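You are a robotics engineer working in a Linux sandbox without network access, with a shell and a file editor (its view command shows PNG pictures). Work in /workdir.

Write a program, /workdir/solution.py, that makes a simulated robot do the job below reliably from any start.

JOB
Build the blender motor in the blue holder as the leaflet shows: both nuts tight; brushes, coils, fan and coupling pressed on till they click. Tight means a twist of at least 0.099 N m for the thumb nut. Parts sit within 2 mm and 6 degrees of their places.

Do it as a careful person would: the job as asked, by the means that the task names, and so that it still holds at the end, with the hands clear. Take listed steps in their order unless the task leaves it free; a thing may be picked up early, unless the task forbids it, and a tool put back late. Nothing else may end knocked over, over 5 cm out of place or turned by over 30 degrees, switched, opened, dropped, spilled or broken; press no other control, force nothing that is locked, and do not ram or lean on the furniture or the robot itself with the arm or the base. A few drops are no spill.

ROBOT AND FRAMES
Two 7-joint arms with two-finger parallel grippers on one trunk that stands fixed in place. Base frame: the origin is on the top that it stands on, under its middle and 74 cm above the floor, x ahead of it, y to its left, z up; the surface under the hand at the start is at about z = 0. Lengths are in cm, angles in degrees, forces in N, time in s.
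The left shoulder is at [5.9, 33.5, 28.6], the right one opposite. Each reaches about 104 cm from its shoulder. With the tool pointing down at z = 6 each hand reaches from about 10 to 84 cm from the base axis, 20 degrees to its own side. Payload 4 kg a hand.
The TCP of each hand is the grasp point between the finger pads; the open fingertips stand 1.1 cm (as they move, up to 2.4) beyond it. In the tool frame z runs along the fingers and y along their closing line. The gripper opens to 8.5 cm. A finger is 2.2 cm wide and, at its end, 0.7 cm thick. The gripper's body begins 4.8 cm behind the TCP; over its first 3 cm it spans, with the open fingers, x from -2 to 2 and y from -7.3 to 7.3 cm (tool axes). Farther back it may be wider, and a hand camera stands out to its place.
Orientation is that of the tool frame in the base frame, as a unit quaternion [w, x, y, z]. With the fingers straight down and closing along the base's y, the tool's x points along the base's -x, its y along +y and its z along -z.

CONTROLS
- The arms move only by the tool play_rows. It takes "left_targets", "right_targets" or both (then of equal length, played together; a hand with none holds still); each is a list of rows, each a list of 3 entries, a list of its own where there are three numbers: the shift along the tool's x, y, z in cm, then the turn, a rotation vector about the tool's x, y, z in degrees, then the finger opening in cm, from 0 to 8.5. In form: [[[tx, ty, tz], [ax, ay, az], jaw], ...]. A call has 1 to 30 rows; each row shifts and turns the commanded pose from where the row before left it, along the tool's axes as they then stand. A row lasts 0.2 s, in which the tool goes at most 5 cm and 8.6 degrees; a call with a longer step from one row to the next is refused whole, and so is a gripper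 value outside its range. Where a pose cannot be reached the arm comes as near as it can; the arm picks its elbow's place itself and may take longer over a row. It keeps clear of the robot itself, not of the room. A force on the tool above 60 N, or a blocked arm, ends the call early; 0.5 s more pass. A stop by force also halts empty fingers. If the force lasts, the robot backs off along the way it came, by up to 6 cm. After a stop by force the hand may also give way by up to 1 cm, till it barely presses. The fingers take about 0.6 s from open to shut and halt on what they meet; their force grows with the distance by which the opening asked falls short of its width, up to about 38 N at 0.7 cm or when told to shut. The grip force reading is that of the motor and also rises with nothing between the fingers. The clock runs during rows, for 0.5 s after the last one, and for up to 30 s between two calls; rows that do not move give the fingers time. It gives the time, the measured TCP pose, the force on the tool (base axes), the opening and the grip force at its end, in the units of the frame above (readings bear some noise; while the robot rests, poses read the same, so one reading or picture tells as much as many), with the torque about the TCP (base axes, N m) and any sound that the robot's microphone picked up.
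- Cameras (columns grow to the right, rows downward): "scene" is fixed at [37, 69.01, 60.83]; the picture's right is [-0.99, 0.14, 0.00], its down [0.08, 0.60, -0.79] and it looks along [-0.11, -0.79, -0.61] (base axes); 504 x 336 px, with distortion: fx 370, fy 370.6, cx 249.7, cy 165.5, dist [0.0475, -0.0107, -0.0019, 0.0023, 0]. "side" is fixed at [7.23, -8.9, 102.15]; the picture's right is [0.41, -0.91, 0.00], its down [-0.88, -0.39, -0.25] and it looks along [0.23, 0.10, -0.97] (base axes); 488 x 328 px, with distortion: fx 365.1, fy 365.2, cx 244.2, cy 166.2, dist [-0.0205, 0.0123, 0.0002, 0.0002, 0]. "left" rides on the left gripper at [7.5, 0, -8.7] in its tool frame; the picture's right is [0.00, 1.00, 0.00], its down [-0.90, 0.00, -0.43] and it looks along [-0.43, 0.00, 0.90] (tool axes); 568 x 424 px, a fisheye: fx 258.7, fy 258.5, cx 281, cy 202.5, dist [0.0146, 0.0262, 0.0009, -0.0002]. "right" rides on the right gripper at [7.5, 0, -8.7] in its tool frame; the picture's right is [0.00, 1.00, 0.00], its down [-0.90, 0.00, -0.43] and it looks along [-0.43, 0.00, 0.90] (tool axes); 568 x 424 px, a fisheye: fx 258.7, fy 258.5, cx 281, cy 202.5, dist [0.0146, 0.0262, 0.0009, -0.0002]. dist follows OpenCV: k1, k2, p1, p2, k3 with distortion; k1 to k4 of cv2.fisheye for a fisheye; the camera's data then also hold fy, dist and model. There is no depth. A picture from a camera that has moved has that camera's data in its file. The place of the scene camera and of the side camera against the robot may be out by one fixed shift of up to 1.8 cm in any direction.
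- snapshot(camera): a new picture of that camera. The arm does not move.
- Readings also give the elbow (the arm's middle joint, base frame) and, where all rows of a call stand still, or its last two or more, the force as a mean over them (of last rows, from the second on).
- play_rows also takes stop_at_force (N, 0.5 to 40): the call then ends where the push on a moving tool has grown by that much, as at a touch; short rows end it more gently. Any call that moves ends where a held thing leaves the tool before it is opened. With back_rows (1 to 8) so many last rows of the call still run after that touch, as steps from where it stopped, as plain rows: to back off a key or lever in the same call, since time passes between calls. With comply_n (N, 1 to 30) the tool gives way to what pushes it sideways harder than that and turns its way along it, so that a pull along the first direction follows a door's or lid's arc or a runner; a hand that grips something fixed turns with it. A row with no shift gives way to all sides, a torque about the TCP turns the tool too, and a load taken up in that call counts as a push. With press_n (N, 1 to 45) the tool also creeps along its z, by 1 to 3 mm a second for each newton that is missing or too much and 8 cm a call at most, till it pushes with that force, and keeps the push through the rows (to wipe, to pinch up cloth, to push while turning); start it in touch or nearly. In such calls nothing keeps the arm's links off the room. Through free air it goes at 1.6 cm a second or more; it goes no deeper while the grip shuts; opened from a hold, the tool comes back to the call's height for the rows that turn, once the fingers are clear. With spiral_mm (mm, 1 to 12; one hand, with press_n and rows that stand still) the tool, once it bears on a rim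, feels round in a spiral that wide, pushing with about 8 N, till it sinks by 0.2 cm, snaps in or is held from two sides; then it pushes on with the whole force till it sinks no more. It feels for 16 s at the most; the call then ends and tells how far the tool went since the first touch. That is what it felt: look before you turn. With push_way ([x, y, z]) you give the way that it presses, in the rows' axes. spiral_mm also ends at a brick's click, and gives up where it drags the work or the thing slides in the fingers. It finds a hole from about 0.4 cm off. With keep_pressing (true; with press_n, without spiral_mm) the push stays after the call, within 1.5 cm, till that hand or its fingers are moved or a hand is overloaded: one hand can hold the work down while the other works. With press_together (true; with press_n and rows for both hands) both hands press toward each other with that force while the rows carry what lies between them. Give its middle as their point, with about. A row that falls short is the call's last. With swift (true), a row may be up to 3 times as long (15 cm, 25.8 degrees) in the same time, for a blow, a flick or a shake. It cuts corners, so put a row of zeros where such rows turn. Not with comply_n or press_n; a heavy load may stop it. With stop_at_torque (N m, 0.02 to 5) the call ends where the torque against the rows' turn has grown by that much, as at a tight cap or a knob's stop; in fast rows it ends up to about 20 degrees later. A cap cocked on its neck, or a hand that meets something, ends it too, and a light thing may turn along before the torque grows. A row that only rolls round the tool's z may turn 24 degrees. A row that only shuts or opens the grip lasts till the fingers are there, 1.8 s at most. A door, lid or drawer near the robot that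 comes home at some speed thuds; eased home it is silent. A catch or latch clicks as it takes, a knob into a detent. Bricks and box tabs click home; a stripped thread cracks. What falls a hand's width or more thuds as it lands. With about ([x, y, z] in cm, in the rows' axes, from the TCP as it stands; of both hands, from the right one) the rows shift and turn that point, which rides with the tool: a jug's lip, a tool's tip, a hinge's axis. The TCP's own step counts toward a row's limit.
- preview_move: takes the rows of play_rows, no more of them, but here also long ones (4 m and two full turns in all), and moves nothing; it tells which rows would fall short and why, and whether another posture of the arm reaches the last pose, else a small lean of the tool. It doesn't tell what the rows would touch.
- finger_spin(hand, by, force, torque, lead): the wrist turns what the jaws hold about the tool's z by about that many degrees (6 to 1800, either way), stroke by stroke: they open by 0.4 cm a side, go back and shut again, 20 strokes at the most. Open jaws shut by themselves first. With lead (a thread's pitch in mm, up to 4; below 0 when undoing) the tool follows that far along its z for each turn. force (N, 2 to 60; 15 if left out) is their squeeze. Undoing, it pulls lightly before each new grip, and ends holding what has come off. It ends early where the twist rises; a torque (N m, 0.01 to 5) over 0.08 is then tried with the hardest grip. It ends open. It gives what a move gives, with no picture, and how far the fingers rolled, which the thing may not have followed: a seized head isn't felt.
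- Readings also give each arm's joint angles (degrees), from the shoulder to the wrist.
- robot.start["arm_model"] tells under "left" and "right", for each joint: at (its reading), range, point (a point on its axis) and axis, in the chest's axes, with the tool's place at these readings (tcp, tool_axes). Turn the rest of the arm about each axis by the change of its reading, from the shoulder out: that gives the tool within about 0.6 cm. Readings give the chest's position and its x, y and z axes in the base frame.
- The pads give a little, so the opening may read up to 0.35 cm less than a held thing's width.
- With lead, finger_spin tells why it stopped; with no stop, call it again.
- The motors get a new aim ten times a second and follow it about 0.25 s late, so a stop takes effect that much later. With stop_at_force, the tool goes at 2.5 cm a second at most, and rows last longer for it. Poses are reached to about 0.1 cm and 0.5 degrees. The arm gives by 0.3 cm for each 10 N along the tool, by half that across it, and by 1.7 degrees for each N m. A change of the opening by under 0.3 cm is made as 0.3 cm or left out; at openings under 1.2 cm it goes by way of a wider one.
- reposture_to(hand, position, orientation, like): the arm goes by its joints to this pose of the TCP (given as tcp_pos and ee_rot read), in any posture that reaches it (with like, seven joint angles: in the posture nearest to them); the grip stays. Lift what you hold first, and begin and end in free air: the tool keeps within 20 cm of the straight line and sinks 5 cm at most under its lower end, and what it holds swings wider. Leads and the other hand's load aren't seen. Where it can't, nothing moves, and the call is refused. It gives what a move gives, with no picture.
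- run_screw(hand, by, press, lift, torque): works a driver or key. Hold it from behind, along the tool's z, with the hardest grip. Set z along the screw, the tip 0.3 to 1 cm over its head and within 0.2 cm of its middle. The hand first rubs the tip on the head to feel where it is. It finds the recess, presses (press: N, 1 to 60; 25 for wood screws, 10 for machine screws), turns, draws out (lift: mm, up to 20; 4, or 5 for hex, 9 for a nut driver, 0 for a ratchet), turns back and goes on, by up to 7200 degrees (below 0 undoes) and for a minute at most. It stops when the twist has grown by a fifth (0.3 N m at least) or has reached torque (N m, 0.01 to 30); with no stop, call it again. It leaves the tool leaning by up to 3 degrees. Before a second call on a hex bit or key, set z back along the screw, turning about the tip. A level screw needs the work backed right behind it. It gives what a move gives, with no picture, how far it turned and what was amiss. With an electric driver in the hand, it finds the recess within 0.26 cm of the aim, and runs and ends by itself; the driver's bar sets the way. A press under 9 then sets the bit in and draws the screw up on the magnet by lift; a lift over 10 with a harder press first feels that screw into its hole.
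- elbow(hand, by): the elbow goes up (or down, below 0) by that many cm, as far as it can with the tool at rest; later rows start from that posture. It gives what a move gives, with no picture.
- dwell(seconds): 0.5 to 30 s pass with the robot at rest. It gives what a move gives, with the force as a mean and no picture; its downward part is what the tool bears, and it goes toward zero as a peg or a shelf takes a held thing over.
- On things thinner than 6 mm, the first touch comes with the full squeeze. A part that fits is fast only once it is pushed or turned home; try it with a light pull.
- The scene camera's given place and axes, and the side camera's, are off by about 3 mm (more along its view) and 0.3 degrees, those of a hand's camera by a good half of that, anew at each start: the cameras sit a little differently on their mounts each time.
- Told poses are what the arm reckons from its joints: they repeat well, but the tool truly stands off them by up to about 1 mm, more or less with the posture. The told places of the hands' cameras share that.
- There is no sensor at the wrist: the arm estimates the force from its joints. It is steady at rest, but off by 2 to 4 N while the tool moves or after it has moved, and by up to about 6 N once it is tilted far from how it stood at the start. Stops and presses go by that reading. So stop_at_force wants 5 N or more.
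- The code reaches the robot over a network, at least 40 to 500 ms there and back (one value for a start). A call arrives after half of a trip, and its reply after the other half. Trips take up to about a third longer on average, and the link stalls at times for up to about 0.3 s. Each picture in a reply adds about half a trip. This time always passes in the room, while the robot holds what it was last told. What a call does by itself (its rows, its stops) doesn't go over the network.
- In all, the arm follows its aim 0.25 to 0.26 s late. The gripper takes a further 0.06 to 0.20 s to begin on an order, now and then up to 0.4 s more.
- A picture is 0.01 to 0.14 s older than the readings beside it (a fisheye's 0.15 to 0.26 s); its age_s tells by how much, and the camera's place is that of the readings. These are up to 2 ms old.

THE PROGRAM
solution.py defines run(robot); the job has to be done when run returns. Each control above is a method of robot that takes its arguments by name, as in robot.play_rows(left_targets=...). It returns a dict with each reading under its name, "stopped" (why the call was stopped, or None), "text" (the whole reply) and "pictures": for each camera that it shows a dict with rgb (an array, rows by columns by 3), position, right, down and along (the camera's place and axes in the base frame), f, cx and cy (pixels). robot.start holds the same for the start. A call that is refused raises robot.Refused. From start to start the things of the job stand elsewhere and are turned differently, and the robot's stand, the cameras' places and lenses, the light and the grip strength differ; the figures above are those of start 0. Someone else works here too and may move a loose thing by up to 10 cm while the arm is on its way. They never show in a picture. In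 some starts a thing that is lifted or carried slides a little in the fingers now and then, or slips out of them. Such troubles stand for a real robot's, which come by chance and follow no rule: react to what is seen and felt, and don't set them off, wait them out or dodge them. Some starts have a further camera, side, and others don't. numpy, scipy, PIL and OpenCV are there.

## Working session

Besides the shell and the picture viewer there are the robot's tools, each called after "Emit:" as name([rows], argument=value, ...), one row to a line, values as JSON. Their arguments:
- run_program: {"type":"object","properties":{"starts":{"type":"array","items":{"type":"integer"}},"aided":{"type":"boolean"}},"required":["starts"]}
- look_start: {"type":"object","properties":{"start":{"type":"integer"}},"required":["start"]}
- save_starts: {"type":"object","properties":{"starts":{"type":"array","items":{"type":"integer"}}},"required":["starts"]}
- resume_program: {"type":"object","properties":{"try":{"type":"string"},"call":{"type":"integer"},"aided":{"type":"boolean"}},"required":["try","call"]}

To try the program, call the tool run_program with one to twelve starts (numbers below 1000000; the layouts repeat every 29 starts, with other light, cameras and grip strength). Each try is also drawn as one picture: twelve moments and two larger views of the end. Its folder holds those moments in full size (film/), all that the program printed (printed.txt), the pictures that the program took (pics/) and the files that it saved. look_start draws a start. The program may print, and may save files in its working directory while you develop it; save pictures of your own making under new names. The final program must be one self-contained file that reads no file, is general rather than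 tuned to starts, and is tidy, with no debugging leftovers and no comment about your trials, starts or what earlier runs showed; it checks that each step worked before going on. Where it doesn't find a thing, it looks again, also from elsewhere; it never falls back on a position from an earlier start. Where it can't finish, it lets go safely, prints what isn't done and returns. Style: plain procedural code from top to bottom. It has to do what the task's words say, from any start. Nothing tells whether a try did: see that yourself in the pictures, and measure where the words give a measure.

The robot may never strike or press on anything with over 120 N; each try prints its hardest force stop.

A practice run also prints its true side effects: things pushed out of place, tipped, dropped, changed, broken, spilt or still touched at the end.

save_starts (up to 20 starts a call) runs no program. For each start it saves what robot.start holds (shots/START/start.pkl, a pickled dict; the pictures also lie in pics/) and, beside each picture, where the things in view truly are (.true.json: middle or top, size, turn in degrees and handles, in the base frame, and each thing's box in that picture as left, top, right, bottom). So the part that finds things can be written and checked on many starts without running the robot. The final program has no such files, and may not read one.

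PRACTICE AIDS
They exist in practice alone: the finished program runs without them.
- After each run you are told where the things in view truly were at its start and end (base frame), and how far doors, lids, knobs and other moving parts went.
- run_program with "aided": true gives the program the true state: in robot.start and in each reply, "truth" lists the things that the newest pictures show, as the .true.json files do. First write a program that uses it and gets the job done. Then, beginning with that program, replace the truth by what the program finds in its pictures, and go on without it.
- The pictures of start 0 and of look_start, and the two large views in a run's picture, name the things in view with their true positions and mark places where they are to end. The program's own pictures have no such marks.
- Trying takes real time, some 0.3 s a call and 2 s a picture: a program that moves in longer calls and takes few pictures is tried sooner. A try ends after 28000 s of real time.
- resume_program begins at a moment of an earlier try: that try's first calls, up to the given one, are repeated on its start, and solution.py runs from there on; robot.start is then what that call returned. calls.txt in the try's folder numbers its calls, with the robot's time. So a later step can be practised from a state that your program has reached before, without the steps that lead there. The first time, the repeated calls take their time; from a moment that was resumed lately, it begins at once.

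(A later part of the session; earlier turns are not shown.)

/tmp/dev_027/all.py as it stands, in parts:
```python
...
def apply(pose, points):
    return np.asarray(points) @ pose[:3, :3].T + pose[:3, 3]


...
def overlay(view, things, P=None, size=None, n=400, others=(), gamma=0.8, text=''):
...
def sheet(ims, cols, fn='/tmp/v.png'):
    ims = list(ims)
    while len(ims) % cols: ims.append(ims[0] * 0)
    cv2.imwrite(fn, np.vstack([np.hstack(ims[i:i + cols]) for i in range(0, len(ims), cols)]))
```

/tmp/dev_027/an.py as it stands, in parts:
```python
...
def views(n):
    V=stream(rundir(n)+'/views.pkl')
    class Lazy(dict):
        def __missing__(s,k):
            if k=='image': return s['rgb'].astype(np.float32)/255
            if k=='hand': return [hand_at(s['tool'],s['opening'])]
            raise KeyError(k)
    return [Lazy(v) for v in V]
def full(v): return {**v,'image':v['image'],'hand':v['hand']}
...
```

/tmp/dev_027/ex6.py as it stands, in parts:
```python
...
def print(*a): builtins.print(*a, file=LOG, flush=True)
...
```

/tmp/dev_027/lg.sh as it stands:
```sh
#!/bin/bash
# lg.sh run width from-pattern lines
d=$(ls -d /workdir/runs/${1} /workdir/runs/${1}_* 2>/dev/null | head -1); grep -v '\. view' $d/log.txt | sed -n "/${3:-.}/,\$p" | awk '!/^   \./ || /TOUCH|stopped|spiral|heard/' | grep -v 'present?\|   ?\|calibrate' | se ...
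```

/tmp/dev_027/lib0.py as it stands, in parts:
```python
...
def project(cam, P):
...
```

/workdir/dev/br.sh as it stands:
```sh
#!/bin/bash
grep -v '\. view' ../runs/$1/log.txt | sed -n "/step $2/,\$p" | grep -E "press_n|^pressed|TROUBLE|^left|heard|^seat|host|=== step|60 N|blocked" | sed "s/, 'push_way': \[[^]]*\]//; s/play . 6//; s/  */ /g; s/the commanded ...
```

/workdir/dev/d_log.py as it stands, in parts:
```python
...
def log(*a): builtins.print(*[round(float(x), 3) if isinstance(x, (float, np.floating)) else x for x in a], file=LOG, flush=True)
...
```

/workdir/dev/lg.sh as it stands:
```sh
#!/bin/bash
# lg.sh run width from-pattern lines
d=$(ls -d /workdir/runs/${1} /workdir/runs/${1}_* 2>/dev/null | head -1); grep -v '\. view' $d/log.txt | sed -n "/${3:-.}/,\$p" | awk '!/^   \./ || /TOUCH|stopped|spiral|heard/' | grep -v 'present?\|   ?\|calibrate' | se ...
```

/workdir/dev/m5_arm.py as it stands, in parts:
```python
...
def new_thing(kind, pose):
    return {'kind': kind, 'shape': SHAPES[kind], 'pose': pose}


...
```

```bash
cd /workdir/dev; grep -v '\. view' ../runs/030_start13/log.txt | sed -n '/step coil 1/,/TROUBLE the coil/p' | sed '/TROUBLE/q' | sed 's/  */ /g' | tail -62 | cut -c1-260 | head -48
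```

```text
slid? [ 0.01 0.01 -0.01] [[-0.25 -0. ]] 0.581
grip coil 199 moved [-0. -0.01 0. ] q 0.606 | wide [-0.1 -0.02 0.13] [-0.01 -0.87 0. ] q 0.619 | true [ 0.09 -0.01 -0.03] 1
fit holder [198, 199] [54.97 9.9 0. ] moved [-0.02 -0.04 0. ] [ 0. -0. -0.04] q 0.769
 . 1087 t2172 play l 2 {'stop_at_force': 6} [55.03 12.38 12.61] F [-0. -1. -1.] w 1.16 43.4 
 . 1088 t2173 play l 2 {'stop_at_force': 6} [55.04 12.38 12.63] F [-0. -1. -1.] w 1.16 43.9 
 . 1089 t2174 play l 3 {'stop_at_force': 5} [55.09 12.37 12. ] F [-1. -1. 1.] w 1.16 43.5 stopped in row 3 (left hand): the force on the tool changed by as much as was asked; the commanded pose now lies on the row's line, as far along as the tool got stopped i
truth choke coil off [ 0.02 -0.08 0.04] tilt 1 yaw 12.0 z [9.0, 11.1] | host [0.1 1.9 1.8] tilt 0 [7.1, 9.4]
left [ 0.1 -0.06 0.36] mouth 1.0 0 0
 . 1090 t2175 play l 2 [55.12 12.33 12.62] F [-1. -1. -2.] w 1.16 44.1 
 . 1091 t2176 play l 2 {'stop_at_force': 6} [55.1 12.44 12.6 ] F [-2. -1. -1.] w 1.16 44.2 
 . 1092 t2178 play l 3 {'stop_at_force': 5} [55.14 12.45 12. ] F [-2. 1. 1.] w 1.16 43.3 stopped in row 3 (left hand): the force on the tool changed by as much as was asked; the commanded pose now lies on the row's line, as far along as the tool got stopped in
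truth choke coil off [ 0.07 -0.06 0.04] tilt 1 yaw 12.0 z [9.0, 11.1] | host [0.2 2. 1.8] tilt 0 [7.1, 9.4]
left [0.15 0.02 0.36] mouth 1.0 0.1 0
 . 1093 t2178 play l 2 [55.13 12.44 12.6 ] F [-2. 1. -1.] w 1.16 43.8 
 . 1094 t2180 play l 2 {'stop_at_force': 6} [55.16 12.23 12.55] F [-1. 2. -1.] w 1.16 44.1 
 . 1095 t2181 play l 3 {'stop_at_force': 5} [55.19 12.24 12. ] F [-2. 1. 1.] w 1.16 43.8 stopped in row 3 (left hand): the force on the tool changed by as much as was asked; the commanded pose now lies on the row's line, as far along as the tool got stopped in
truth choke coil off [ 0.02 -0.05 0.04] tilt 1 yaw 12.0 z [9.0, 11.1] | host [0.2 1.8 1.8] tilt 0 [7.1, 9.4]
left [ 0.2 -0.19 0.36] mouth 1.0 -0.1 0
 . 1096 t2182 play l 2 [55.15 12.22 12.59] F [-3. 1. -1.] w 1.16 43.9 
 . 1097 t2183 play l 2 [55.19 12.31 13.47] F [-2. 0. -1.] w 1.16 43.8 
 . 1098 t2184 play l 3 [51.21 12.3 13.48] F [-2. 2. -1.] w 1.16 43.9 
 . 1100 t2186 play l 3 [55.21 12.33 13.49] F [-0. 0. -0.] w 1.16 43.1 
slid? [ 0.01 0.01 -0.01] [[-0.18 0.03]] 0.569
grip coil 201 moved [-0.01 -0. 0. ] q 0.58 | wide [-0.11 -0.02 0.14] [ 0. -1.17 0.01] q 0.638 | true [ 0.05 -0. -0.05] 1
fit holder [200, 201] [54.98 9.95 0. ] moved [0.01 0.05 0. ] [-0. -0. -0.03] q 0.742
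 . 1102 t2188 play l 2 {'stop_at_force': 6} [55.16 12.41 12.6 ] F [-1. 0. 0.] w 1.16 44.0 
 . 1103 t2188 play l 2 {'stop_at_force': 6} [55.16 12.4 12.61] F [-1. 0. 0.] w 1.16 43.8 
 . 1104 t2190 play l 3 {'stop_at_force': 5} [55.22 12.35 12. ] F [-1. 2. 1.] w 1.16 44.0 stopped in row 3 (left hand): the force on the tool changed by as much as was asked; the commanded pose now lies on the row's line, as far along as the tool got stopped in
truth choke coil off [-0.01 -0.07 0.04] tilt 1 yaw 12.0 z [9.0, 11.1] | host [0.2 1.9 1.8] tilt 0 [7.1, 9.4]
left [ 0.22 -0.11 0.36] mouth 1.0 0 0
 . 1105 t2191 play l 2 [55.26 12.3 12.63] F [-1. 1. -1.] w 1.16 44.1 
 . 1106 t2192 play l 2 {'stop_at_force': 6} [55.26 12.45 12.6 ] F [-1. 1. -1.] w 1.16 44.3 
 . 1107 t2193 play l 3 {'stop_at_force': 5} [55.21 12.45 12.01] F [-1. 1. 0.] w 1.16 43.9 stopped in row 3 (left hand): the force on the tool changed by as much as was asked; the commanded pose now lies on the row's line, as far along as the tool got stopped i
truth choke coil off [ 0. -0.07 0.03] tilt 1 yaw 12.0 z [9.0, 11.1] | host [0.19 2. 1.8 ] tilt 0 [7.1, 9.4]
left [ 0.21 -0.01 0.37] mouth 1.0 0.1 0
 . 1108 t2194 play l 2 [55.23 12.41 12.56] F [-1. 1. -0.] w 1.16 43.9 
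 . 1109 t2196 play l 2 {'stop_at_force': 6} [55.24 12.26 12.55] F [-0. 2. 0.] w 1.16 44.1 
 . 1110 t2197 play l 3 {'stop_at_force': 5} [55.29 12.25 12.01] F [-1. 1. 1.] w 1.16 44.0 stopped in row 3 (left hand): the force on the tool changed by as much as was asked; the commanded pose now lies on the row's line, as far along as the tool got stopped i
truth choke coil off [ 0.02 -0.08 0.03] tilt 1 yaw 12.0 z [9.0, 11.1] | host [0.3 1.8 1.8] tilt 0 [7.1, 9.4]
left [ 0.29 -0.2 0.37] mouth 1.0 -0.1 0
 . 1111 t2198 play l 2 [55.31 12.24 12.57] F [-1. -0. -1.] w 1.16 44.0 
 . 1112 t2199 play l 2 {'stop_at_force': 6} [55.25 12.32 12.54] F [-1. -1. -1.] w 1.16 43.9 
 . 1113 t2200 play l 3 {'stop_at_force': 5} [55.23 12.37 12. ] F [-1. -1. 1.] w 1.16 44.1 stopped in row 3 (left hand): the force on the tool changed by as much as was asked; the commanded pose now lies on the row's line, as far along as the tool got stopped i
truth choke coil off [-0.02 -0.09 0.04] tilt 1 yaw 12.0 z [9.0, 11.1] | host [0.2 1.9 1.8] tilt 0 [7.1, 9.4]
left [ 0.23 -0.09 0.36] mouth 1.0 0 0.1
 . 1114 t2201 play l 2 [55.19 12.39 12.61] F [-1. -1. -1.] w 1.16 43.9 
 . 1115 t2202 play l 2 {'stop_at_force': 6} [55.39 12.33 12.56] F [-2. 0. -1.] w 1.16 43.8 
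 . 1116 t2204 play l 3 {'stop_at_force': 5} [55.41 12.38 11.99] F [-2. 0. 0.] w 1.16 44.0 stopped in row 3 (left hand): the force on the tool changed by as much as was asked; the commanded pose now lies on the row's line, as far along as the tool got stopped i
```

```bash
cd /workdir/dev; ./br.sh 030_start7 coil 400 150 | sed -n '/step coil 2 call 1225/,$p' | grep -E "host|TROUBLE" | sed 's/.*host//' | awk '{printf "%s ", $0; if (/TROUBLE/) print ""}' | sed 's/tilt 0 \[7.1, 9.4\]//g' | cut -c1-400 | head -12; grep -n "fit holder" ../runs/030_start7/log.txt | tail -22 | cut -c1-150
```

```text
 [-0.1 -2. 1.8]   [-0.2 -2. 1.8]   [-0.2 -2.2 1.8]   [-0.3 -1.9 1.8]   [-0.3 -2. 1.8]   [-0.3 -2.1 1.8]   [-0.4 -1.9 1.8]   [-0.3 -2. 1.8]   [-0.5 -2. 1.8]   [-0.51 -2.2 1.8]   [-0.1 -1.9 1.8]  TROUBLE the coil did not go in 
 [-0.1 -2. 1.8]   [-0.11 -2.1 1.8]   [-0.11 -2.1 1.8]   [-0.21 -1.9 1.8]   [-0.19 -2. 1.8]   [-0.29 -2.1 1.8]   [-0.29 -1.9 1.8]   [-0.29 -2. 1.8]   [-0.49 -2. 1.8]   [-0.49 -2.2 1.8]   [-0.5 -1.8 1.8]  TROUBLE the coil did not go in 
 [-0.11 -2. 1.8]   [-0.11 -2. 1.8]   [-0.21 -2.1 1.8]   [-0.21 -1.9 1.8]   [-0.3 -1.9 1.8]   [-0.3 -2. 1.8]   [-0.3 -1.8 1.8]   [-0.2 -1.9 1.8]   [-0.4 -1.8 1.8]   [-0.4 -2. 1.8]   [-0.4 -1.6 2.2]  TROUBLE the coil did not go in 
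 [-0.11 -2. 1.8]   [-0.21 -2. 1.8]   [-0.21 -2.2 1.8]   [-0.31 -2. 1.8]   [-0.31 -2. 1.8]   [-0.31 -2.2 1.8]   [-0.41 -1.9 1.8]   [-0.31 -2. 1.8]   [-0.51 -2. 1.8]   [-0.51 -2.2 1.8]   [-0.51 -1.8 1.8]  TROUBLE the coil did not go in 
 [-0.11 -2. 1.8]   [-0.21 -2. 1.8]   [-0.21 -2.1 1.8]   [-0.31 -1.9 1.8]   [-0.31 -1.9 1.8]   [-0.41 -2.1 1.8]   [-0.41 -1.9 1.8]   [-0.41 -1.9 1.8]   [-0.31 -2. 1.8]   [-0.11 -2.2 1.8]   [-0.11 -1.8 1.8]  TROUBLE the coil did not go in 
 [-0.1 -2.1 1.8]   [-0.11 -2. 1.8]   [-0.21 -2.2 1.8]   [-0.21 -1.9 1.8]   [-0.21 -2. 1.8]   [-0.31 -2.1 1.8]   [-0.31 -1.9 1.8]   [-0.31 -2. 1.8]   [-0.51 -1.9 1.8]   [-0.51 -2.1 1.8]   [-0.51 -1.7 1.8]  TROUBLE the coil did not go in 
 [-0.1 -2. 1.8]   [-0.2 -2. 1.8]   [-0.2 -2.1 1.8]   [-0.3 -1.9 1.8]   [-0.3 -2. 1.8]   [-0.3 -2.1 1.8]   [-0.3 -1.9 1.8]   [-0.3 -1.9 1.8]   [-0.5 -1.9 1.8]   [-0.4 -2. 1.8]   [-0.5 -1.6 2.2]  TROUBLE the coil did not go in 
 [-0.1 -2. 1.8]   [-0.11 -2.1 1.8]   [-0.21 -2.2 1.8]   [-0.21 -2. 1.8]   [-0.31 -2. 1.8]   [-0.31 -2.1 1.8]   [-0.41 -1.9 1.8]   [-0.31 -2. 1.8]   [-0.51 -2. 1.8]   [-0.51 -2.1 1.8]   [-0.51 -1.7 1.8]  TROUBLE the coil did not go in 
 [-0. -2.1 1.5]   [0.1 -2.1 1.4]   [0.1 -2.1 1.3]   [0.1 -2.1 1.3]   [-0. -2.1 1.3]  
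2058:fit holder [246, 247] [45.11 10.01  0.  ] moved [ 0.   -0.01  0.  ] [-0.    0.   -0.45] q 0.768
2151:fit holder [256, 257] [45.07 10.    0.  ] moved [-0.03 -0.01  0.  ] [0.   0.   0.35] q 0.763
2164:fit holder [258, 259] [45.09 10.03  0.  ] moved [0.02 0.03 0.  ] [-0.    0.    0.07] q 0.755
2188:fit holder [260, 261] [45.09 10.    0.  ] moved [-0.   -0.03  0.  ] [-0.    0.   -0.17] q 0.744
2281:fit holder [270, 271] [45.08 10.02  0.  ] moved [-0.02  0.02  0.  ] [0.   0.   0.09] q 0.75
2294:fit holder [272, 273] [45.07 10.03  0.  ] moved [-0.01  0.01  0.  ] [-0.    0.   -0.05] q 0.783
2318:fit holder [274, 275] [45.07 10.01  0.  ] moved [ 0.01 -0.01  0.  ] [-0.    0.    0.21] q 0.765
2411:fit holder [284, 285] [45.07 10.01  0.  ] moved [-0.   -0.01  0.  ] [ 0.    0.   -0.08] q 0.693
2424:fit holder [286, 287] [45.08 10.02  0.  ] moved [0.01 0.02 0.  ] [-0.    0.   -0.11] q 0.784
2448:fit holder [288, 289] [45.08 10.02  0.  ] moved [ 0.   -0.01  0.  ] [0. 0. 0.] q 0.764
2541:fit holder [298, 299] [45.09 10.04  0.  ] moved [0.01 0.02 0.  ] [-0.    0.   -0.04] q 0.798
2554:fit holder [300, 301] [45.07 10.04  0.  ] moved [-0.01  0.    0.  ] [-0.    0.    0.08] q 0.793
2578:fit holder [302, 303] [45.06 10.01  0.  ] moved [-0.01 -0.03  0.  ] [0.   0.   0.02] q 0.767
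2671:fit holder [312, 313] [45.11 10.03  0.  ] moved [0.05 0.02 0.  ] [-0.    0.   -0.13] q 0.794
2684:fit holder [314, 315] [45.1 10.   0. ] moved [-0.01 -0.03  0.  ] [-0.    0.   -0.16] q 0.767
2708:fit holder [316, 317] [45.11 10.    0.  ] moved [0.01 0.   0.  ] [-0.    0.    0.09] q 0.74
2801:fit holder [326, 327] [45.11  9.99  0.  ] moved [-0.01 -0.01  0.  ] [0.   0.   0.08] q 0.812
2814:fit holder [328, 329] [45.08 10.04  0.  ] moved [-0.02  0.05  0.  ] [-0.    0.    0.06] q 0.794
2838:fit holder [330, 331] [45.09 10.03  0.  ] moved [ 0.01 -0.01  0.  ] [0.   0.   0.12] q 0.677
2931:fit holder [340, 341] [45.07 10.03  0.  ] moved [-0.02  0.01  0.  ] [ 0.    0.   -0.19] q 0.772
2987:fit holder [348, 349] [44.96 10.04  0.  ] moved [-0.11  0.01  0.  ] [ 0. -0. -0.] q 0.722
3038:fit holder [356, 357] [45.08 10.05  0.  ] moved [0.12 0.01 0.  ] [-0.   -0.   -0.02] q 0.748
```

```bash
cd /workdir/dev; cat r2.py; python3 r2.py 030
```

```text
import re,glob,sys,numpy as np
np.set_printoptions(precision=2,suppress=True)
for d in sorted(glob.glob('/workdir/runs/%s*'%sys.argv[1])):
    out=[];z=None;hand='?';new=False
    for l in open(d+'/log.txt'):
        if l.startswith('plan') and "('" in l: hand=l.split("('")[1][0]
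        m=re.match(r'fit (.*?) \[\d+, \d+, \d+\] \[(.*?)\]',l)
        if m: z=float(m[2].split()[2]); new=True
        m=re.match(r'grip (.*?) \d+ .*true \[(.*?)\] (\d+)',l)
        if m and new:
            new=False; e=np.array(m[2].split(),float)
            out.append('%s:%s z%.2f (%+.2f %+.2f %+.2f)'%(hand,m[1][:7],z,*e))
    print(d.split('/')[-1]); 
    for i in range(0,min(len(out),16),4): print('   ','  '.join('%-36s'%o for o in out[i:i+4]))
030_start1
    r:bearing z0.40 (+0.02 +0.06 -0.00)   r:long sp z0.40 (-0.02 -0.01 +0.01)   r:long sp z0.40 (-0.03 +0.04 +0.03)   l:stator z0.40 (+0.09 +0.00 -0.07)  
    r:short s z0.40 (+0.01 +0.02 +0.01)   r:short s z0.40 (-0.00 +0.03 +0.03)   r:rotor z0.70 (-0.10 +0.02 +0.02)     l:plate z1.10 (+0.09 +0.01 +0.01)   
    l:brush z0.60 (-0.04 -0.01 -0.02)     l:brush z-0.00 (+0.04 +0.05 +0.02)    l:brush z0.60 (-0.05 +0.01 +0.04)     l:brush z-0.00 (+0.09 -0.01 -0.10)  
    l:bridge z0.40 (-0.02 -0.00 +0.00)    r:bearing z0.40 (+0.02 +0.02 +0.03)   r:nut z0.40 (+0.01 +0.02 -0.01)       l:nut z0.40 (-0.01 +0.08 +0.02)     
030_start13
    r:bearing z0.40 (+0.10 +0.02 +0.01)   r:long sp z0.40 (+0.06 -0.02 -0.05)   r:long sp z0.40 (+0.02 -0.04 -0.02)   l:stator z0.40 (+0.03 +0.01 +0.05)  
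    r:short s z0.40 (-0.02 +0.06 +0.03)   r:short s z0.40 (+0.03 +0.06 -0.01)   l:rotor z0.70 (-0.10 -0.02 -0.01)     l:plate z1.10 (-0.03 +0.04 -0.02)   
    r:brush z1.19 (+0.07 -0.01 -0.07)     l:brush z-0.00 (-0.04 -0.07 -0.07)    l:brush z0.60 (-0.04 -0.04 -0.00)     l:brush z0.60 (+0.04 +0.03 -0.03)   
    l:brush z0.00 (+0.10 -0.04 -0.07)     r:bridge z0.40 (+0.06 -0.01 +0.04)    l:bearing z0.40 (+0.04 +0.01 -0.07)   l:nut z0.40 (+0.02 -0.02 -0.03)     
030_start2
    r:bearing z0.40 (+0.00 +0.03 -0.02)   r:long sp z0.40 (+0.09 -0.01 -0.03)   r:long sp z0.40 (+0.05 +0.02 +0.01)   l:stator z0.40 (-0.02 -0.03 -0.01)  
    r:short s z0.40 (+0.02 +0.07 +0.01)   r:short s z0.40 (+0.04 +0.01 -0.02)   l:rotor z0.70 (+0.00 -0.06 -0.00)     l:plate z1.10 (+0.04 -0.03 +0.01)   
    l:brush z0.60 (-0.03 -0.03 +0.01)     r:brush z0.60 (+0.07 +0.02 -0.04)     l:brush z-0.00 (+0.04 -0.01 -0.12)    l:brush z0.60 (+0.01 -0.01 +0.07)   
    r:brush z0.60 (+0.09 +0.02 -0.02)     r:brush z0.60 (-0.05 -0.03 +0.00)     r:brush z0.00 (-0.04 -0.01 -0.03)     r:bridge z0.40 (+0.11 +0.02 -0.01)  
030_start7
    r:bearing z0.40 (+0.09 +0.01 -0.08)   r:long sp z0.40 (+0.05 +0.04 +0.02)   r:long sp z0.40 (-0.02 +0.00 -0.04)   l:stator z0.40 (+0.07 +0.02 -0.05)  
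    r:short s z0.40 (+0.00 +0.01 -0.02)   r:short s z0.40 (+0.03 -0.05 -0.01)   l:rotor z0.70 (-0.05 -0.01 -0.03)     l:plate z1.10 (-0.04 +0.04 +0.04)   
    r:brush z0.60 (+0.06 -0.03 -0.02)     r:brush z0.00 (+0.01 +0.03 -0.06)     r:brush z0.60 (+0.00 -0.07 +0.04)     r:brush z0.60 (+0.03 +0.01 +0.00)   
    r:brush z0.00 (+0.06 +0.09 -0.02)     r:bridge z0.40 (+0.00 -0.07 +0.02)    r:bearing z0.40 (+0.08 +0.03 +0.00)   l:nut z0.40 (+0.03 +0.04 +0.04)     
```

```bash
cd /workdir/dev; ./lg.sh 030_start2 190 'step coil 0 call 1320' 400 | grep -v "^truth\|^slid\|^grip" | head -60; grep -c "step coil" ../runs/030_start2/log.txt
```

```text
=== step coil 0 call 1320
plan coil None
plan coil None
plan coil ('left', [7.78, 1. , 90 , 0.75, 0.26, 0.4]), 'to', [60., 29., 1.]), [1., 0., 0.]))
fit coil [241, 242] [34.1 6.08 0.61] moved [-0.01 0.03 -0.] [0.19 0 -0.] q 0.598
fit coil [241, 242, 243] [34.1 6.08 0.61] moved [0 0 -0.] [-0.11 0 -0.] q 0.466
 . 1338 t2429 repo l 0 [34.46 4.55 20.03] F [0 0 -2.] w 0.0 26.1 [37 30 -9 89 2 76 -11] stopped : the held thing left the tool; heard: thud | stopped (left hand): the held thing left the too
forget coil [33.32 5.29 17.94]
TROUBLE the coil slipped out
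=== step coil 1 call 1338
vantage [33.32 5.29 1.] ((6.137684102649098), 'right')
fit blue tray [245, 246, 247] [21.39 8.72 -0.] moved [0.01 0.01 -0.] [0 0 0.05] q 0.562
inspect [33.32 5.29 1.] None
vantage [33.32 5.29 1.] ((11.74697310048898), 'right')
fit blue tray [248, 249, 250] [21.55 8.93 -0.] moved [0.16 0.21 -0.] [0 0 0.01] q 0.529
vantage [48.9 4.9 0.6] ((19.349726105920407), 'left')
fit holder [251, 252, 253] [49.98 4.92 0.] moved [0.01 -0.09 0.] [0 0 -0.01] q 0.605
inspect [48.9 4.9 0.6] None
vantage [46.8 -1.1 0.6] ((6.072857497908887), 'right')
fit stand [254, 255, 256] [50.57 -3.01 -0.] moved [-0.15 0.03 0.] [0 0 0.15] q 0.631
fit holder [254, 255, 256] [49.93 5. 0.] moved [-0.05 0.09 0.] [0 0 -0.] q 0.622
inspect [46.8 -1.1 0.6] None
vantage [41.1 -1.7 0.6] ((6.085098335334972), 'right')
fit stand [257, 258, 259] [50.59 -3.06 -0.] moved [0.01 -0.05 -0.] [0 0 0.13] q 0.541
inspect [41.1 -1.7 0.6] ('coil', [41.24, -2.87, 0.61]), [1., 0., -0.]), [0.04, 0.63, 0.65]))
plan coil None
plan coil None
plan coil None
plan fan ('right', [2.14, 0 , 0 , 0 , 0.74, 0.9]), 'to', [60., -11., 0.]), [0., 0., 1.]))
fit fan [260, 261] [71.02 -7.43 0.4] moved [-0.11 0.03 0.] [0 0 0.01] q 0.693
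fit fan [260, 261, 262] [71.02 -7.43 0.4] moved [0 0 0.] [0 0 -0.01] q 0.61
left [0.03 0.05 0.01] mouth 0.4 0 0
fit fan [266, 267] [60.04 -10.92 0.] moved [0.04 0.08 0.] [0 0 0.14] q 0.635
=== step coil 2 call 1444
plan coil None
plan coil None
plan coil None
plan fan ('right', [2.14, 0 , 0 , 0 , 0.74, 0.9]), 'to', [60., -11., 0.]), [0., 0., 1.]))
fit fan [268, 269] [60.05 -10.89 0.] moved [0.01 0.03 0.] [0 0 -0.19] q 0.655
fit fan [268, 269, 270] [60.05 -10.9 0.] moved [0 0 0.] [0 0 0.03] q 0.565
left [-0.06 -0.01 0.03] mouth 0.4 0 0
fit fan [274, 275] [60.02 -10.98 0.] moved [0.02 0.02 0.] [0 0 -0.01] q 0.622
=== step coil 3 call 1473
plan coil None
plan coil None
plan coil None
plan fan ('right', [2.14, 0 , 0 , 0 , 0.74, 0.9]), 'to', [60., -11., 0.]), [0., 0., 1.]))
fit fan [276, 277] [60.02 -11. 0.] moved [-0.01 -0.02 0.] [0 0 0.35] q 0.576
fit fan [276, 277, 278] [60.01 -11. 0.] moved [-0.01 0 0.] [0 0 -0.16] q 0.542
left [0.03 0.04 0.04] mouth 0.4 0 0
fit fan [282, 283] [60.07 -10.9 0.] moved [0.07 0.1 0.] [0 0 0.27] q 0.65
=== step coil 4 call 1502
plan coil None
plan coil None
plan coil None
plan fan ('right', [2.14, 0 , 0 , 0 , 0.74, 0.9]), 'to', [60., -11., 0.]), [0., 0., 1.]))
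fit fan [284, 285] [60.08 -10.9 0.] moved [0.01 0 0.] [0 0 0.01] q 0.602
fit fan [284, 285, 286] [60.07 -10.91 0.] moved [-0.01 -0.01 0.] [0 0 -0.09] q 0.553
left [-0.03 -0.02 -0.] mouth 0.4 0 0
fit fan [290, 291] [60.02 -10.98 0.] moved [0.02 0.02 0.] [0 0 -0.03] q 0.655
29
```

```bash
cd /workdir/dev; grep -v '\. view' ../runs/030_start13/log.txt | sed -n '/step coupling 0/,/TROUBLE/p' | sed '/TROUBLE/q' | grep -v "^   ? \|present" | sed 's/  */ /g; s/the commanded pose.*//; s/.push_way.: \[[^]]*\]//' | cut -c1-200 | tail -38;  sed -n '285,312p' ../runs/030_start1/log.txt | grep -v "^   \." | cut -c1-200
```

```text
fit holder [250, 251] [55.09 9.96 0. ] moved [0.04 0.01 0. ] [-0. 0. -0.] q 0.759
 . 1350 t2511 play l 2 {'stop_at_force': 6} [55.09 9.96 15.81] F [ 0. 0. -0.] w 1.99 43.4 
 . 1351 t2512 play l 3 {'stop_at_force': 5} [55.19 9.98 15.31] F [1. 0. 2.] w 1.99 43.7 
left [0.05 0.02 0.14] mouth 1.4 0 0
 . 1352 t2514 play l 6 {'press_n': 12, } [55.29 9.86 15.32] F [ 0. 1. 13.] w 1.99 43.8 
 . 1353 t2516 play l 6 {'press_n': 18, } [55.26 9.85 15.32] F [ 0. 2. 18.] w 1.99 43.9 
 . 1354 t2518 play l 6 {'press_n': 24, } [55.21 9.89 15.24] F [ 0. 1. 23.] w 1.99 44.1 
 . 1355 t2520 play l 6 {'press_n': 30, } [55.25 9.86 14.78] F [-1. 1. 30.] w 1.99 43.8 
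pressed [ 0.12 -0.08 0.36] False
 . 1356 t2522 play l 2 [55.25 9.89 14.93] F [-1. 1. -2.] w 2.75 0.0 
 . 1357 t2524 play l 4 [54.72 10.1 16.77] F [-1. 1. -2.] w 2.75 0.1 
 . 1358 t2525 play l 3 [54.78 10.11 19.69] F [-1. 1. -2.] w 2.75 0.1 
 . 1359 t2526 play l 3 [52.79 6.64 19.68] F [-0. 1. -2.] w 2.75 0.0 
 . 1361 t2528 play l 3 [54.78 10.14 19.68] F [-1. -1. -0.] w 2.75 0.0 
 . 1362 t2529 play l 3 [54.77 10.18 16.69] F [-1. -0. -1.] w 2.75 0.1 
fit coupling [252, 253] [55.19 9.87 12.47] moved [ 0.1 -0.09 -0.18] [0. 0. 0.74] q 0.344
forget coupling [55.09 9.96 13.57]
=== step coupling 1 call 1363
vantage [55.09 9.96 13.57] (np.float64(6.0831593444161856), 'right')
 . 1364 t2531 play r 2 [ 17.83 -77.26 49.47] F [ 0. 1. -0.] w 8.47 0.1 
 . 1365 t2532 play l 2 [54.75 10.14 19.99] F [-0. 0. -2.] w 2.75 0.0 
 . 1366 t2535 repo l 0 [51.77 33.03 49.54] F [-0. -0. -2.] w 2.75 0.1 [ -7 16 -10 55 3 100 -2] 
 . 1367 t2537 repo l 0 [42.39 61.03 49.46] F [-1. 0. -2.] w 2.75 0.0 [-41 16 -6 54 2 100 -1] 
 . 1368 t2539 repo l 0 [17.84 77.27 49.52] F [-1. 1. -2.] w 2.75 0.0 [-73 15 4 55 -2 100 1] 
 . 1369 t2542 repo r 0 [ 42.3 -60.87 49.46] F [-2. 1. 0.] w 8.47 0.0 [-37 15 2 55 -1 100 1] 
 . 1370 t2544 repo r 0 [ 51.79 -32.9 49.51] F [-1. -0. 0.] w 8.47 0.1 [ 0 15 0 55 0 100 0] 
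 . 1371 t2547 repo r 0 [47.88 12.65 19.69] F [-1. 1. -0.] w 8.47 0.1 [44 48 -7 54 6 79 9] 
 . 1373 t2548 play r 2 [47.89 12.62 19.7 ] F [-2. 0. 0.] w 8.47 0.1 
 . 1374 t2550 repo r 0 [50.26 1.67 21.32] F [-1. 2. -0.] w 8.47 0.1 [34 39 -8 69 5 73 18] 
 . 1376 t2551 play r 2 [50.28 1.72 21.22] F [-1. 3. -1.] w 8.47 0.0 
 . 1377 t2554 repo r 0 [60.85 5.1 19.69] F [-2. 1. 0.] w 8.47 0.1 [33 58 -7 34 6 89 23] 
inspect [55.09 9.96 13.57] ('coupling', array([55.97, 11.22, 0.92]), array([-0., -0., -1.]), array([-0.38, 0.76, 0.57]))
plan coupling None
plan coupling None
plan coupling None
plan coupling None
plan coupling None
TROUBLE there is no way to take the coupling
fit long spacer [32, 33] [22.25  5.62  0.4 ] moved [ 0.04 -0.03  0.  ] [-0.   -0.    0.01] q 0.037
forget long spacer [22.22  5.65  1.4 ]
TROUBLE the long spacer is not where it was
=== step long spacer 1 call 179
vantage [22.22  5.65  1.4 ] (np.float64(6.364979905048793), 'right')
```

```bash
cd /workdir/dev; for s in 1 7 13; do echo "--- $s"; grep -v '\. view' ../runs/030_start$s/log.txt | sed -n '/step fan 0/,$p' | grep -E "^fit (fan|coup)|^left|press_n|^pressed|^grip|=== step|^plan" | sed 's/  */ /g; s/the commanded pose.*//; s/.push_way.: \[[^]]*\]//; s/| wide.*//' | cut -c1-140 | head -32; done
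```

```text
--- 1
=== step fan 0 call 1221
plan fan ('left', array([ 2.96, 0. , 0. , -0.45, 0.74, 0.9 ]), 'to', array([50., 5., 11.]), array([0., 0., 1.]))
fit fan [227, 228] [72.52 5.53 0.4 ] moved [-0.1 -0.03 0. ] [-0. -0. -0.09] q 0.659
fit fan [227, 228, 229] [72.53 5.51 0.4 ] moved [ 0.01 -0.02 -0. ] [-0. -0. 0.05] q 0.6
grip fan 230 moved [ 0.01 -0.03 0. ] q 0.676 
grip fan 232 moved [ 0. -0. -0.] q 0.68 
left [-0.06 0.05 0.01] mouth 2.4 0 0
 . 1249 t2440 play l 6 {'press_n': 12, } [49.69 5.24 13.25] F [-3. 1. 11.] w 4.23 43.2 
 . 1250 t2442 play l 6 {'press_n': 18, } [49.65 5.23 13.16] F [-3. 1. 19.] w 4.23 42.7 heard: snap
pressed [ 0.09 -0.13 0.02] True
fit fan [233, 234] [50. 4.98 10.94] moved [ 0. -0.12 0.06] [-0. -0. 0.04] q 0.604
=== step fan 1 call 1256
=== step coupling 0 call 1256
plan coupling ('left', array([2.39, 0. , 0. , 0. , 0.75, 0.9 ]), 'to', array([50., 5., 12.]), array([0., 0., 1.]))
fit coupling [235, 236] [18.71 -2.76 0.4 ] moved [-0.04 -0.14 0. ] [-0. 0. 0.11] q 0.701
fit coupling [235, 236, 237] [18.71 -2.77 0.4 ] moved [ 0. -0. -0.] [-0. 0. 0.06] q 0.676
grip coupling 238 moved [-0.03 0.01 0. ] q 0.541 
grip coupling 240 moved [0. 0.01 0. ] q 0.585 
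left [-0. -0.07 0.1 ] mouth 1.4 0 0
 . 1282 t2486 play l 6 {'press_n': 12, } [50.09 5.11 15.13] F [-1. -0. 12.] w 1.96 43.1 
 . 1283 t2488 play l 6 {'press_n': 18, } [50.1 5. 14.93] F [-2. 0. 18.] w 1.96 42.7 
 . 1284 t2490 play l 6 {'press_n': 24, } [50.04 4.96 14.44] F [-1. 0. 24.] w 1.96 42.8 heard: snap
pressed [ 0.06 -0.11 -0.01] True
fit coupling [241, 242] [49.95 5.05 11.84] moved [-0.04 -0.02 -0.06] [-0. -0. -0.65] q 0.671
=== step coupling 1 call 1290
--- 7
=== step fan 0 call 1941
plan fan ('right', array([2.21, 0. , 0. , 0. , 0.74, 0.9 ]), 'to', array([45., 10., 11.]), array([-0., -0., 1.]))
fit fan [344, 345] [66.34 -1.95 0.4 ] moved [-0.2 -0.15 0. ] [-0. -0. -0.07] q 0.622
fit fan [344, 345, 346] [66.34 -1.97 0.4 ] moved [-0. -0.01 0. ] [-0. -0. 0.05] q 0.576
grip fan 347 moved [-0. -0.05 -0. ] q 0.526 
grip fan 349 moved [ 0. -0.01 -0.01] q 0.665 
left [ 0.01 -0.04 -0.04] mouth 2.4 0 0
 . 1972 t3522 play r 6 {'press_n': 12, } [45.07 10.04 13.3 ] F [-4. -5. 12.] w 4.24 39.5 
 . 1973 t3524 play r 6 {'press_n': 18, } [45.04 10.02 13.15] F [-4. -5. 17.] w 4.24 39.6 heard: snap
pressed [ 0.1 0. -0.01] True
fit fan [350, 351] [45.02 10.03 10.98] moved [ 0.06 -0.01 0.1 ] [-0. -0. -0.09] q 0.609
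=== step fan 1 call 1979
=== step coupling 0 call 1979
plan coupling ('left', array([2.7 , 0. , 0. , 0. , 0.75, 0.9 ]), 'to', array([45., 10., 12.]), array([ 0., -0., 1.]))
fit coupling [352, 353] [14.08 -2.22 0.4 ] moved [ 0.05 -0.13 0. ] [-0. 0. 0.42] q 0.772
fit coupling [352, 353, 354] [14.08 -2.21 0.4 ] moved [0. 0. 0.] [-0. 0. 0.08] q 0.741
grip coupling 355 moved [-0.02 0. -0. ] q 0.358 
grip coupling 357 moved [-0.03 -0. -0. ] q 0.344 
left [ 0.04 -0.01 0.1 ] mouth 1.4 0 0
 . 2010 t3589 play l 6 {'press_n': 12, } [45.14 9.95 15.12] F [ 1. 1. 12.] w 1.95 39.8 
 . 2011 t3591 play l 6 {'press_n': 18, } [45.18 9.98 14.94] F [ 2. 0. 18.] w 1.95 40.0 
 . 2012 t3593 play l 6 {'press_n': 24, } [45.14 9.99 14.45] F [ 2. 1. 23.] w 1.95 39.7 heard: snap
pressed [ 0.07 -0.03 0.02] True
fit coupling [358, 359] [45.08 10.07 12.05] moved [0. 0.01 0.15] [ 0. -0. 3.31] q 0.556
=== step coupling 1 call 2018
--- 13
=== step fan 0 call 1282
plan fan ('left', array([ 5.32, 0. , 12. , 0.2 , 0.62, 0.9 ]), 'to', array([55., 10., 11.]), array([0., 0., 1.]))
fit fan [236, 237] [74.38 -0.71 0.4 ] moved [ 0.1 -0.22 0. ] [-0. 0. -0.58] q 0.783
fit fan [236, 237, 238] [74.36 -0.71 0.4 ] moved [-0.01 -0. 0. ] [-0. -0. -0.08] q 0.728
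grip fan 239 moved [-0.02 -0. -0. ] q 0.738 
grip fan 241 moved [ 0.01 -0. -0. ] q 0.725 
left [0.04 0. 1.66] mouth 2.4 0 0
grip fan 243 moved [ 0. -0. -0.] q 0.73 
left [0.02 0. 0. ] mouth 2.4 0 0
 . 1319 t2468 play l 6 {'press_n': 12, } [55.01 10.16 13.4 ] F [-4. 3. 11.] w 4.24 43.6 
 . 1320 t2469 play l 6 {'press_n': 18, } [55.01 10.14 13.32] F [-7. 4. 19.] w 4.24 43.4 heard: snap
pressed [0.06 0.01 0.04] True
fit fan [244, 245] [55. 9.97 11.01] moved [-0.05 0.02 0.13] [-0. -0. 0.28] q 0.736
=== step fan 1 call 1326
=== step coupling 0 call 1326
plan coupling ('left', array([2.24, 0. , 0. , 0. , 0.75, 0.9 ]), 'to', array([55., 10., 12.]), array([0., 0., 1.]))
fit coupling [246, 247] [24.01 -2.21 0.4 ] moved [-0.17 -0.06 -0. ] [-0. -0. -0.01] q 0.752
fit coupling [246, 247, 248] [24.01 -2.21 0.4 ] moved [-0. 0. -0.] [-0. 0. -0.12] q 0.713
grip coupling 249 moved [-0.05 -0.01 -0. ] q 0.375 
grip coupling 251 moved [-0.05 -0.01 -0. ] q 0.395 
left [0.05 0.02 0.14] mouth 1.4 0 0
 . 1352 t2514 play l 6 {'press_n': 12, } [55.29 9.86 15.32] F [ 0. 1. 13.] w 1.99 43.8 
 . 1353 t2516 play l 6 {'press_n': 18, } [55.26 9.85 15.32] F [ 0. 2. 18.] w 1.99 43.9 
 . 1354 t2518 play l 6 {'press_n': 24, } [55.21 9.89 15.24] F [ 0. 1. 23.] w 1.99 44.1 
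 . 1355 t2520 play l 6 {'press_n': 30, } [55.25 9.86 14.78] F [-1. 1. 30.] w 1.99 43.8 
pressed [ 0.12 -0.08 0.36] False
fit coupling [252, 253] [55.19 9.87 12.47] moved [ 0.1 -0.09 -0.18] [0. 0. 0.74] q 0.344
=== step coupling 1 call 1363
plan coupling None
plan coupling None
plan coupling None
plan coupling None
```

```bash
cd /workdir/dev; cat t5.py an.py; sed -n '312,335p' ../runs/030_start1/log.txt | grep -v "^   \." | cut -c1-200
```

```text
exec(open('an.py').read())
n=sys.argv[1]; ids=eval(sys.argv[2]); P=np.array(eval(sys.argv[3]),float); size=float(sys.argv[4]); kinds=sys.argv[5].split(',') if len(sys.argv)>5 else []
V=views(n); print(len(V))
sheet([overlay(full(V[i]),[new_thing(k,p) for k,p in V[i]['things'] if k in kinds and np.linalg.norm(p[:3,3]-P)<size],P,size,400,text=str(i)) for i in ids],4)
import os,sys
_d='/workdir/dev/'
exec(''.join(open(f).read() for f in sorted(__import__('glob').glob(_d+'m[0-9]*_*.py')))+open(_d+'dbg.py').read())
def log(*a): pass
def stream(fn):
    out=[]
    with open(fn,'rb') as f:
        while True:
            try: out.append(pickle.load(f))
            except EOFError: return out
def rundir(n): return sorted(glob.glob(f'/workdir/runs/{n}*'))[-1]
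def views(n):
    V=stream(rundir(n)+'/views.pkl')
    class Lazy(dict):
        def __missing__(s,k):
            if k=='image': return s['rgb'].astype(np.float32)/255
            if k=='hand': return [hand_at(s['tool'],s['opening'])]
            raise KeyError(k)
    return [Lazy(v) for v in V]
def full(v): return {**v,'image':v['image'],'hand':v['hand']}
def fits(n): return stream(rundir(n)+'/fits.pkl')
def survey(n):
    V=[full(v) for v in views(n)]; T,M=pickle.load(open(rundir(n)+'/truth.pkl','rb'))
    for v in V: v['pose']=v['tool']@M[v['side']]
    return V
NAMES={'wound stator':'stator','wound rotor':'rotor','brush plate':'plate','bridge bracket':'bridge','shaft bearing':'bearing','long spacer':'long spacer','short spacer':'short spacer','thumb nut':'nut','carbon brush':'brush','choke coil':'coil'}
def truth(start):
    out=[]
    for f in sorted(glob.glob(f'/workdir/shots/{start%29}/pics/*.true.json')):
        d=json.load(open(f)); d=d if isinstance(d,list) else d['things']
        for t in d:
            if t['name'] in NAMES and not any(t['name']==u['name'] and t['centre']==u['centre'] for u in out): out.append(t)
    return out
def true_things(start):
    T=truth(start); tp=lambda t: shift(t['centre'][0],t['centre'][1],t['foot_top_z'][0])@turn(Z,t['yaw'])
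    out=[new_thing(NAMES[t['name']],tp(t)) for t in T if NAMES[t['name']] not in('brush','coil')]
    g=lambda k:[t['pose'] for t in out if t['kind']==k]
    WT=g('stator')[0]@shift(5,4.75,-0.4); L=g('long spacer'); BT=max(L,key=lambda p:p[:3,3]@L[0][:3,1])@shift(z=-0.4)
    return out+[new_thing('white tray',WT),new_thing('blue tray',BT),new_thing('stand',g('rotor')[0]@shift(z=-0.7)),new_thing('fan',WT@shift(5,4.75,0.4)),new_thing('coupling',BT@shift(6.45,6.15,0.4))]
MN='HOLE DARK BRASS COPPER RED ORANGE BROWN IRON STEEL WHITE CREAM BLUE SKY MAT'.split()

def inspections(n):
    V=views(n); out=[]
    for kinds,spot,ids,things in stream(rundir(n)+'/inspect.pkl'):
        vs=[full(V[i]) for i in ids]; T=[new_thing(k,p) for k,p in things]
        for v in vs: v['unblocked']=unblocked(v,[t for t in T if t['kind']=='leaflet'])
        out.append((kinds,spot,vs,T))
    return out
fit blue tray [34, 35, 36] [22.1   5.54 -0.  ] moved [-0.15 -0.09 -0.  ] [-0.   -0.   -0.08] q 0.635
   ? guess long spacer 0.039
   ? long spacer True [-0. -0.  1.] [21.74  5.25  1.4 ] match -0.749 q 0.038 -0.337
   ? long spacer False [ 0. -0.  1.] [21.83  5.86  0.77] match -0.824 q 0.034 -0.542
   ? long spacer True [ 1. -0. -0.] [21.77  6.3   0.97] match -0.925 q 0.039 -0.424
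   ? long spacer False [0.94 0.   0.33] [22.22  6.09  1.69] match -0.935 q 0.034 -0.693
   ? long spacer True [ 1. -0.  0.] [22.79  4.97  0.97] match -0.956 q 0.039 -0.439
   ? long spacer False [ 1. -0.  0.] [23.28  6.02  1.48] match -0.906 q 0.033 -0.725
   ? long spacer True [-0. -0.  1.] [21.51  5.32  1.4 ] match -0.824 q 0.039 -0.373
   ? long spacer False [ 0. -0.  1.] [21.51  5.22  1.4 ] match -0.811 q 0.033 -0.422
inspect [22.22  5.65  1.4 ] None
vantage [22.22  5.65  1.4 ] (np.float64(12.055970009302412), 'right')
```

```bash
cd /workdir/dev; python3 t5.py 030_start13 "[247,249,251,252,253,254,255,256]" "[55.1,9.95,12.8]" 3 coupling; python3 - <<'E'
import re,glob,numpy as np
# match values of accepted inspections
rows=[]
for f in sorted(glob.glob('/workdir/runs/02[5-9]*/log.txt')+glob.glob('/workdir/runs/03*/log.txt')):
    for l in open(f):
        m=re.match(r"inspect .*\('(.*?)', array\((.*?)\), array\((.*?)\), array\(\[(.*?)\]",l)
        if m: rows.append((m[1],*[float(x) for x in m[4].split(',')],f.split('/')[-2]))
rows.sort(key=lambda r:r[1])
for r in rows[:14]: print(r)
print(len(rows), np.percentile([r[1] for r in rows if r[1]<5],[10,25,50]), sorted(r[2] for r in rows)[:10])
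E
```

```text
257
('coupling', -0.38, 0.76, 0.57, '030_start13')
('coil', 0.04, 0.63, 0.65, '030_start2')
('long spacer', 0.08, 0.65, 0.68, '027_start11')
('long spacer', 0.14, 0.62, 0.68, '027_start1')
('long spacer', 0.16, 0.68, 0.76, '030_start1')
('brush', 0.3, 0.62, 0.72, '029_start13')
('coil', 0.32, 0.62, 0.68, '025_start11')
('brush', 0.32, 0.61, 0.72, '029_start13')
('brush', 0.33, 0.62, 0.71, '029_start13')
('brush', 0.33, 0.61, 0.71, '029_start13')
('brush', 0.34, 0.63, 0.72, '029_start2')
('coil', 0.37, 0.54, 0.72, '029_start2')
('coil', 0.4, 0.63, 0.7, '030_start2')
('coil', 0.45, 0.61, 0.71, '027_start2')
125 [0.33 0.56 0.64] [0.46, 0.46, 0.48, 0.49, 0.49, 0.49, 0.49, 0.49, 0.5, 0.5]
```

View /tmp/v.png

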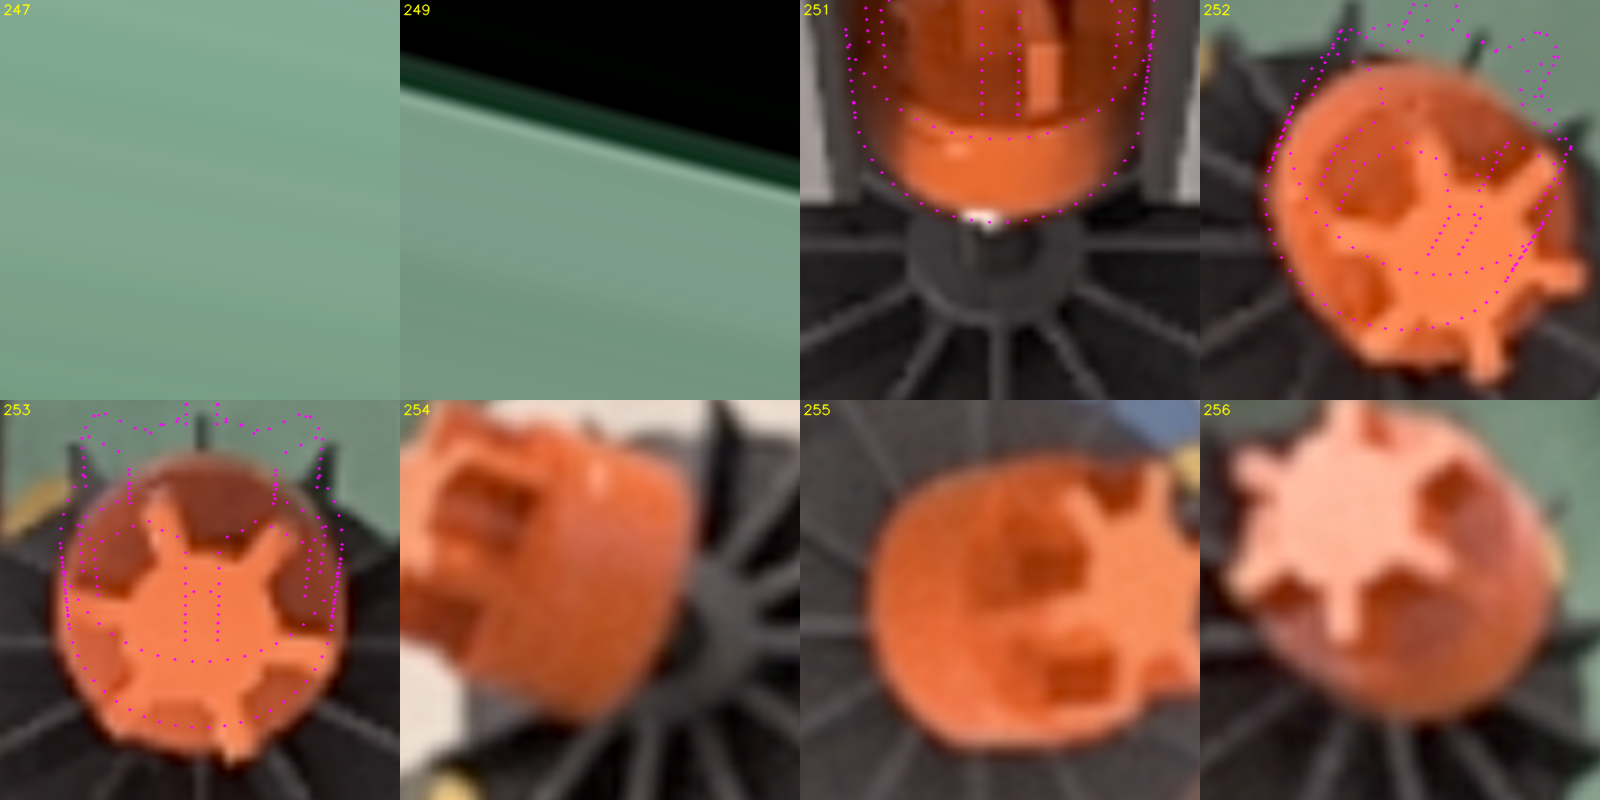

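```bash
cd /workdir/dev; grep -E "fit long spacer|grip long|inspect.*long" ../runs/030_start1/log.txt | cut -c1-150 | tail -14; python3 - <<'E'
exec(open('an.py').read())
V=views('030_start1')
ids=[40,41,42,43,44,45,46,47]
out=[]
for i in ids:
    v=V[i]; T=[(k,p) for k,p in V[min(i+3,len(V)-1)]['things'] if k=='long spacer']
    T0=[(k,p) for k,p in v['things'] if k=='long spacer']
    k,p=min(T0 if i>42 else T,key=lambda t:np.linalg.norm(project(v,t[1][:3,3])-[284,200]))
    out.append(overlay(full(v),[new_thing(k,p)],apply(p,[0,0,1]),3.2,300,text=str(i)))
sheet(out,4)
E
```

```text
fit long spacer [0, 1, 2, 3, 4, 5, 6, 7] [19.77 11.32  0.4 ] moved [-0.02  0.04  0.  ] [-0.  0.  0.] q 0.662
fit long spacer [0, 1, 2, 3, 4, 5, 6, 7] [22.22  5.65  0.4 ] moved [-0.03  0.01  0.  ] [-0. -0. -0.] q 0.721
fit long spacer [32, 33] [22.25  5.62  0.4 ] moved [ 0.04 -0.03  0.  ] [-0.   -0.    0.01] q 0.037
inspect [16.5  7.9  1.9] ('long spacer', array([16.42,  7.89,  1.4 ]), array([-0.,  0.,  1.]), array([0.16, 0.68, 0.76]))
fit long spacer [43, 44] [19.65 11.21  0.4 ] moved [-0.12 -0.11  0.  ] [ 0.    0.   -0.23] q 0.728
fit long spacer [43, 44, 45] [19.64 11.2   0.4 ] moved [-0.01 -0.01  0.  ] [0.   0.   0.05] q 0.656
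grip long spacer 46 moved [-0.02  0.01 -0.  ] q 0.447 | wide [-0.    0.02 -0.02] [0.  1.6 0. ] q 0.503 | true [-0.02 -0.01  0.01] 0
grip long spacer 48 moved [-0.    0.01 -0.  ] q 0.392 | wide [ 0.04  0.03 -0.05] [0.01 0.88 0.  ] q 0.47 | true [0.03 0.04 0.02] 1
fit long spacer [49, 50] [52.27  5.15  1.26] moved [0.02 0.08 0.16] [-0.    0.    0.24] q 0.642
fit long spacer [51, 52] [16.34  7.94  0.4 ] moved [-0.08  0.06  0.  ] [ 0.    0.   -1.16] q 0.716
fit long spacer [51, 52, 53] [16.35  7.94  0.4 ] moved [ 0.   -0.01  0.  ] [ 0.    0.   -0.16] q 0.65
grip long spacer 54 moved [-0.05 -0.   -0.  ] q 0.456 | wide [-0.03  0.   -0.06] [0.02 1.25 0.  ] q 0.477 | true [-0.03  0.04  0.03] 0
grip long spacer 56 moved [-0.01  0.   -0.  ] q 0.434 | wide [-0.01  0.    0.  ] [ 0.03  1.06 -0.  ] q 0.445 | true [ 0.05  0.04 -0.04] 1
fit long spacer [57, 58] [47.8   5.17  1.23] moved [0.07 0.13 0.13] [ 0.    0.   -0.65] q 0.691
```

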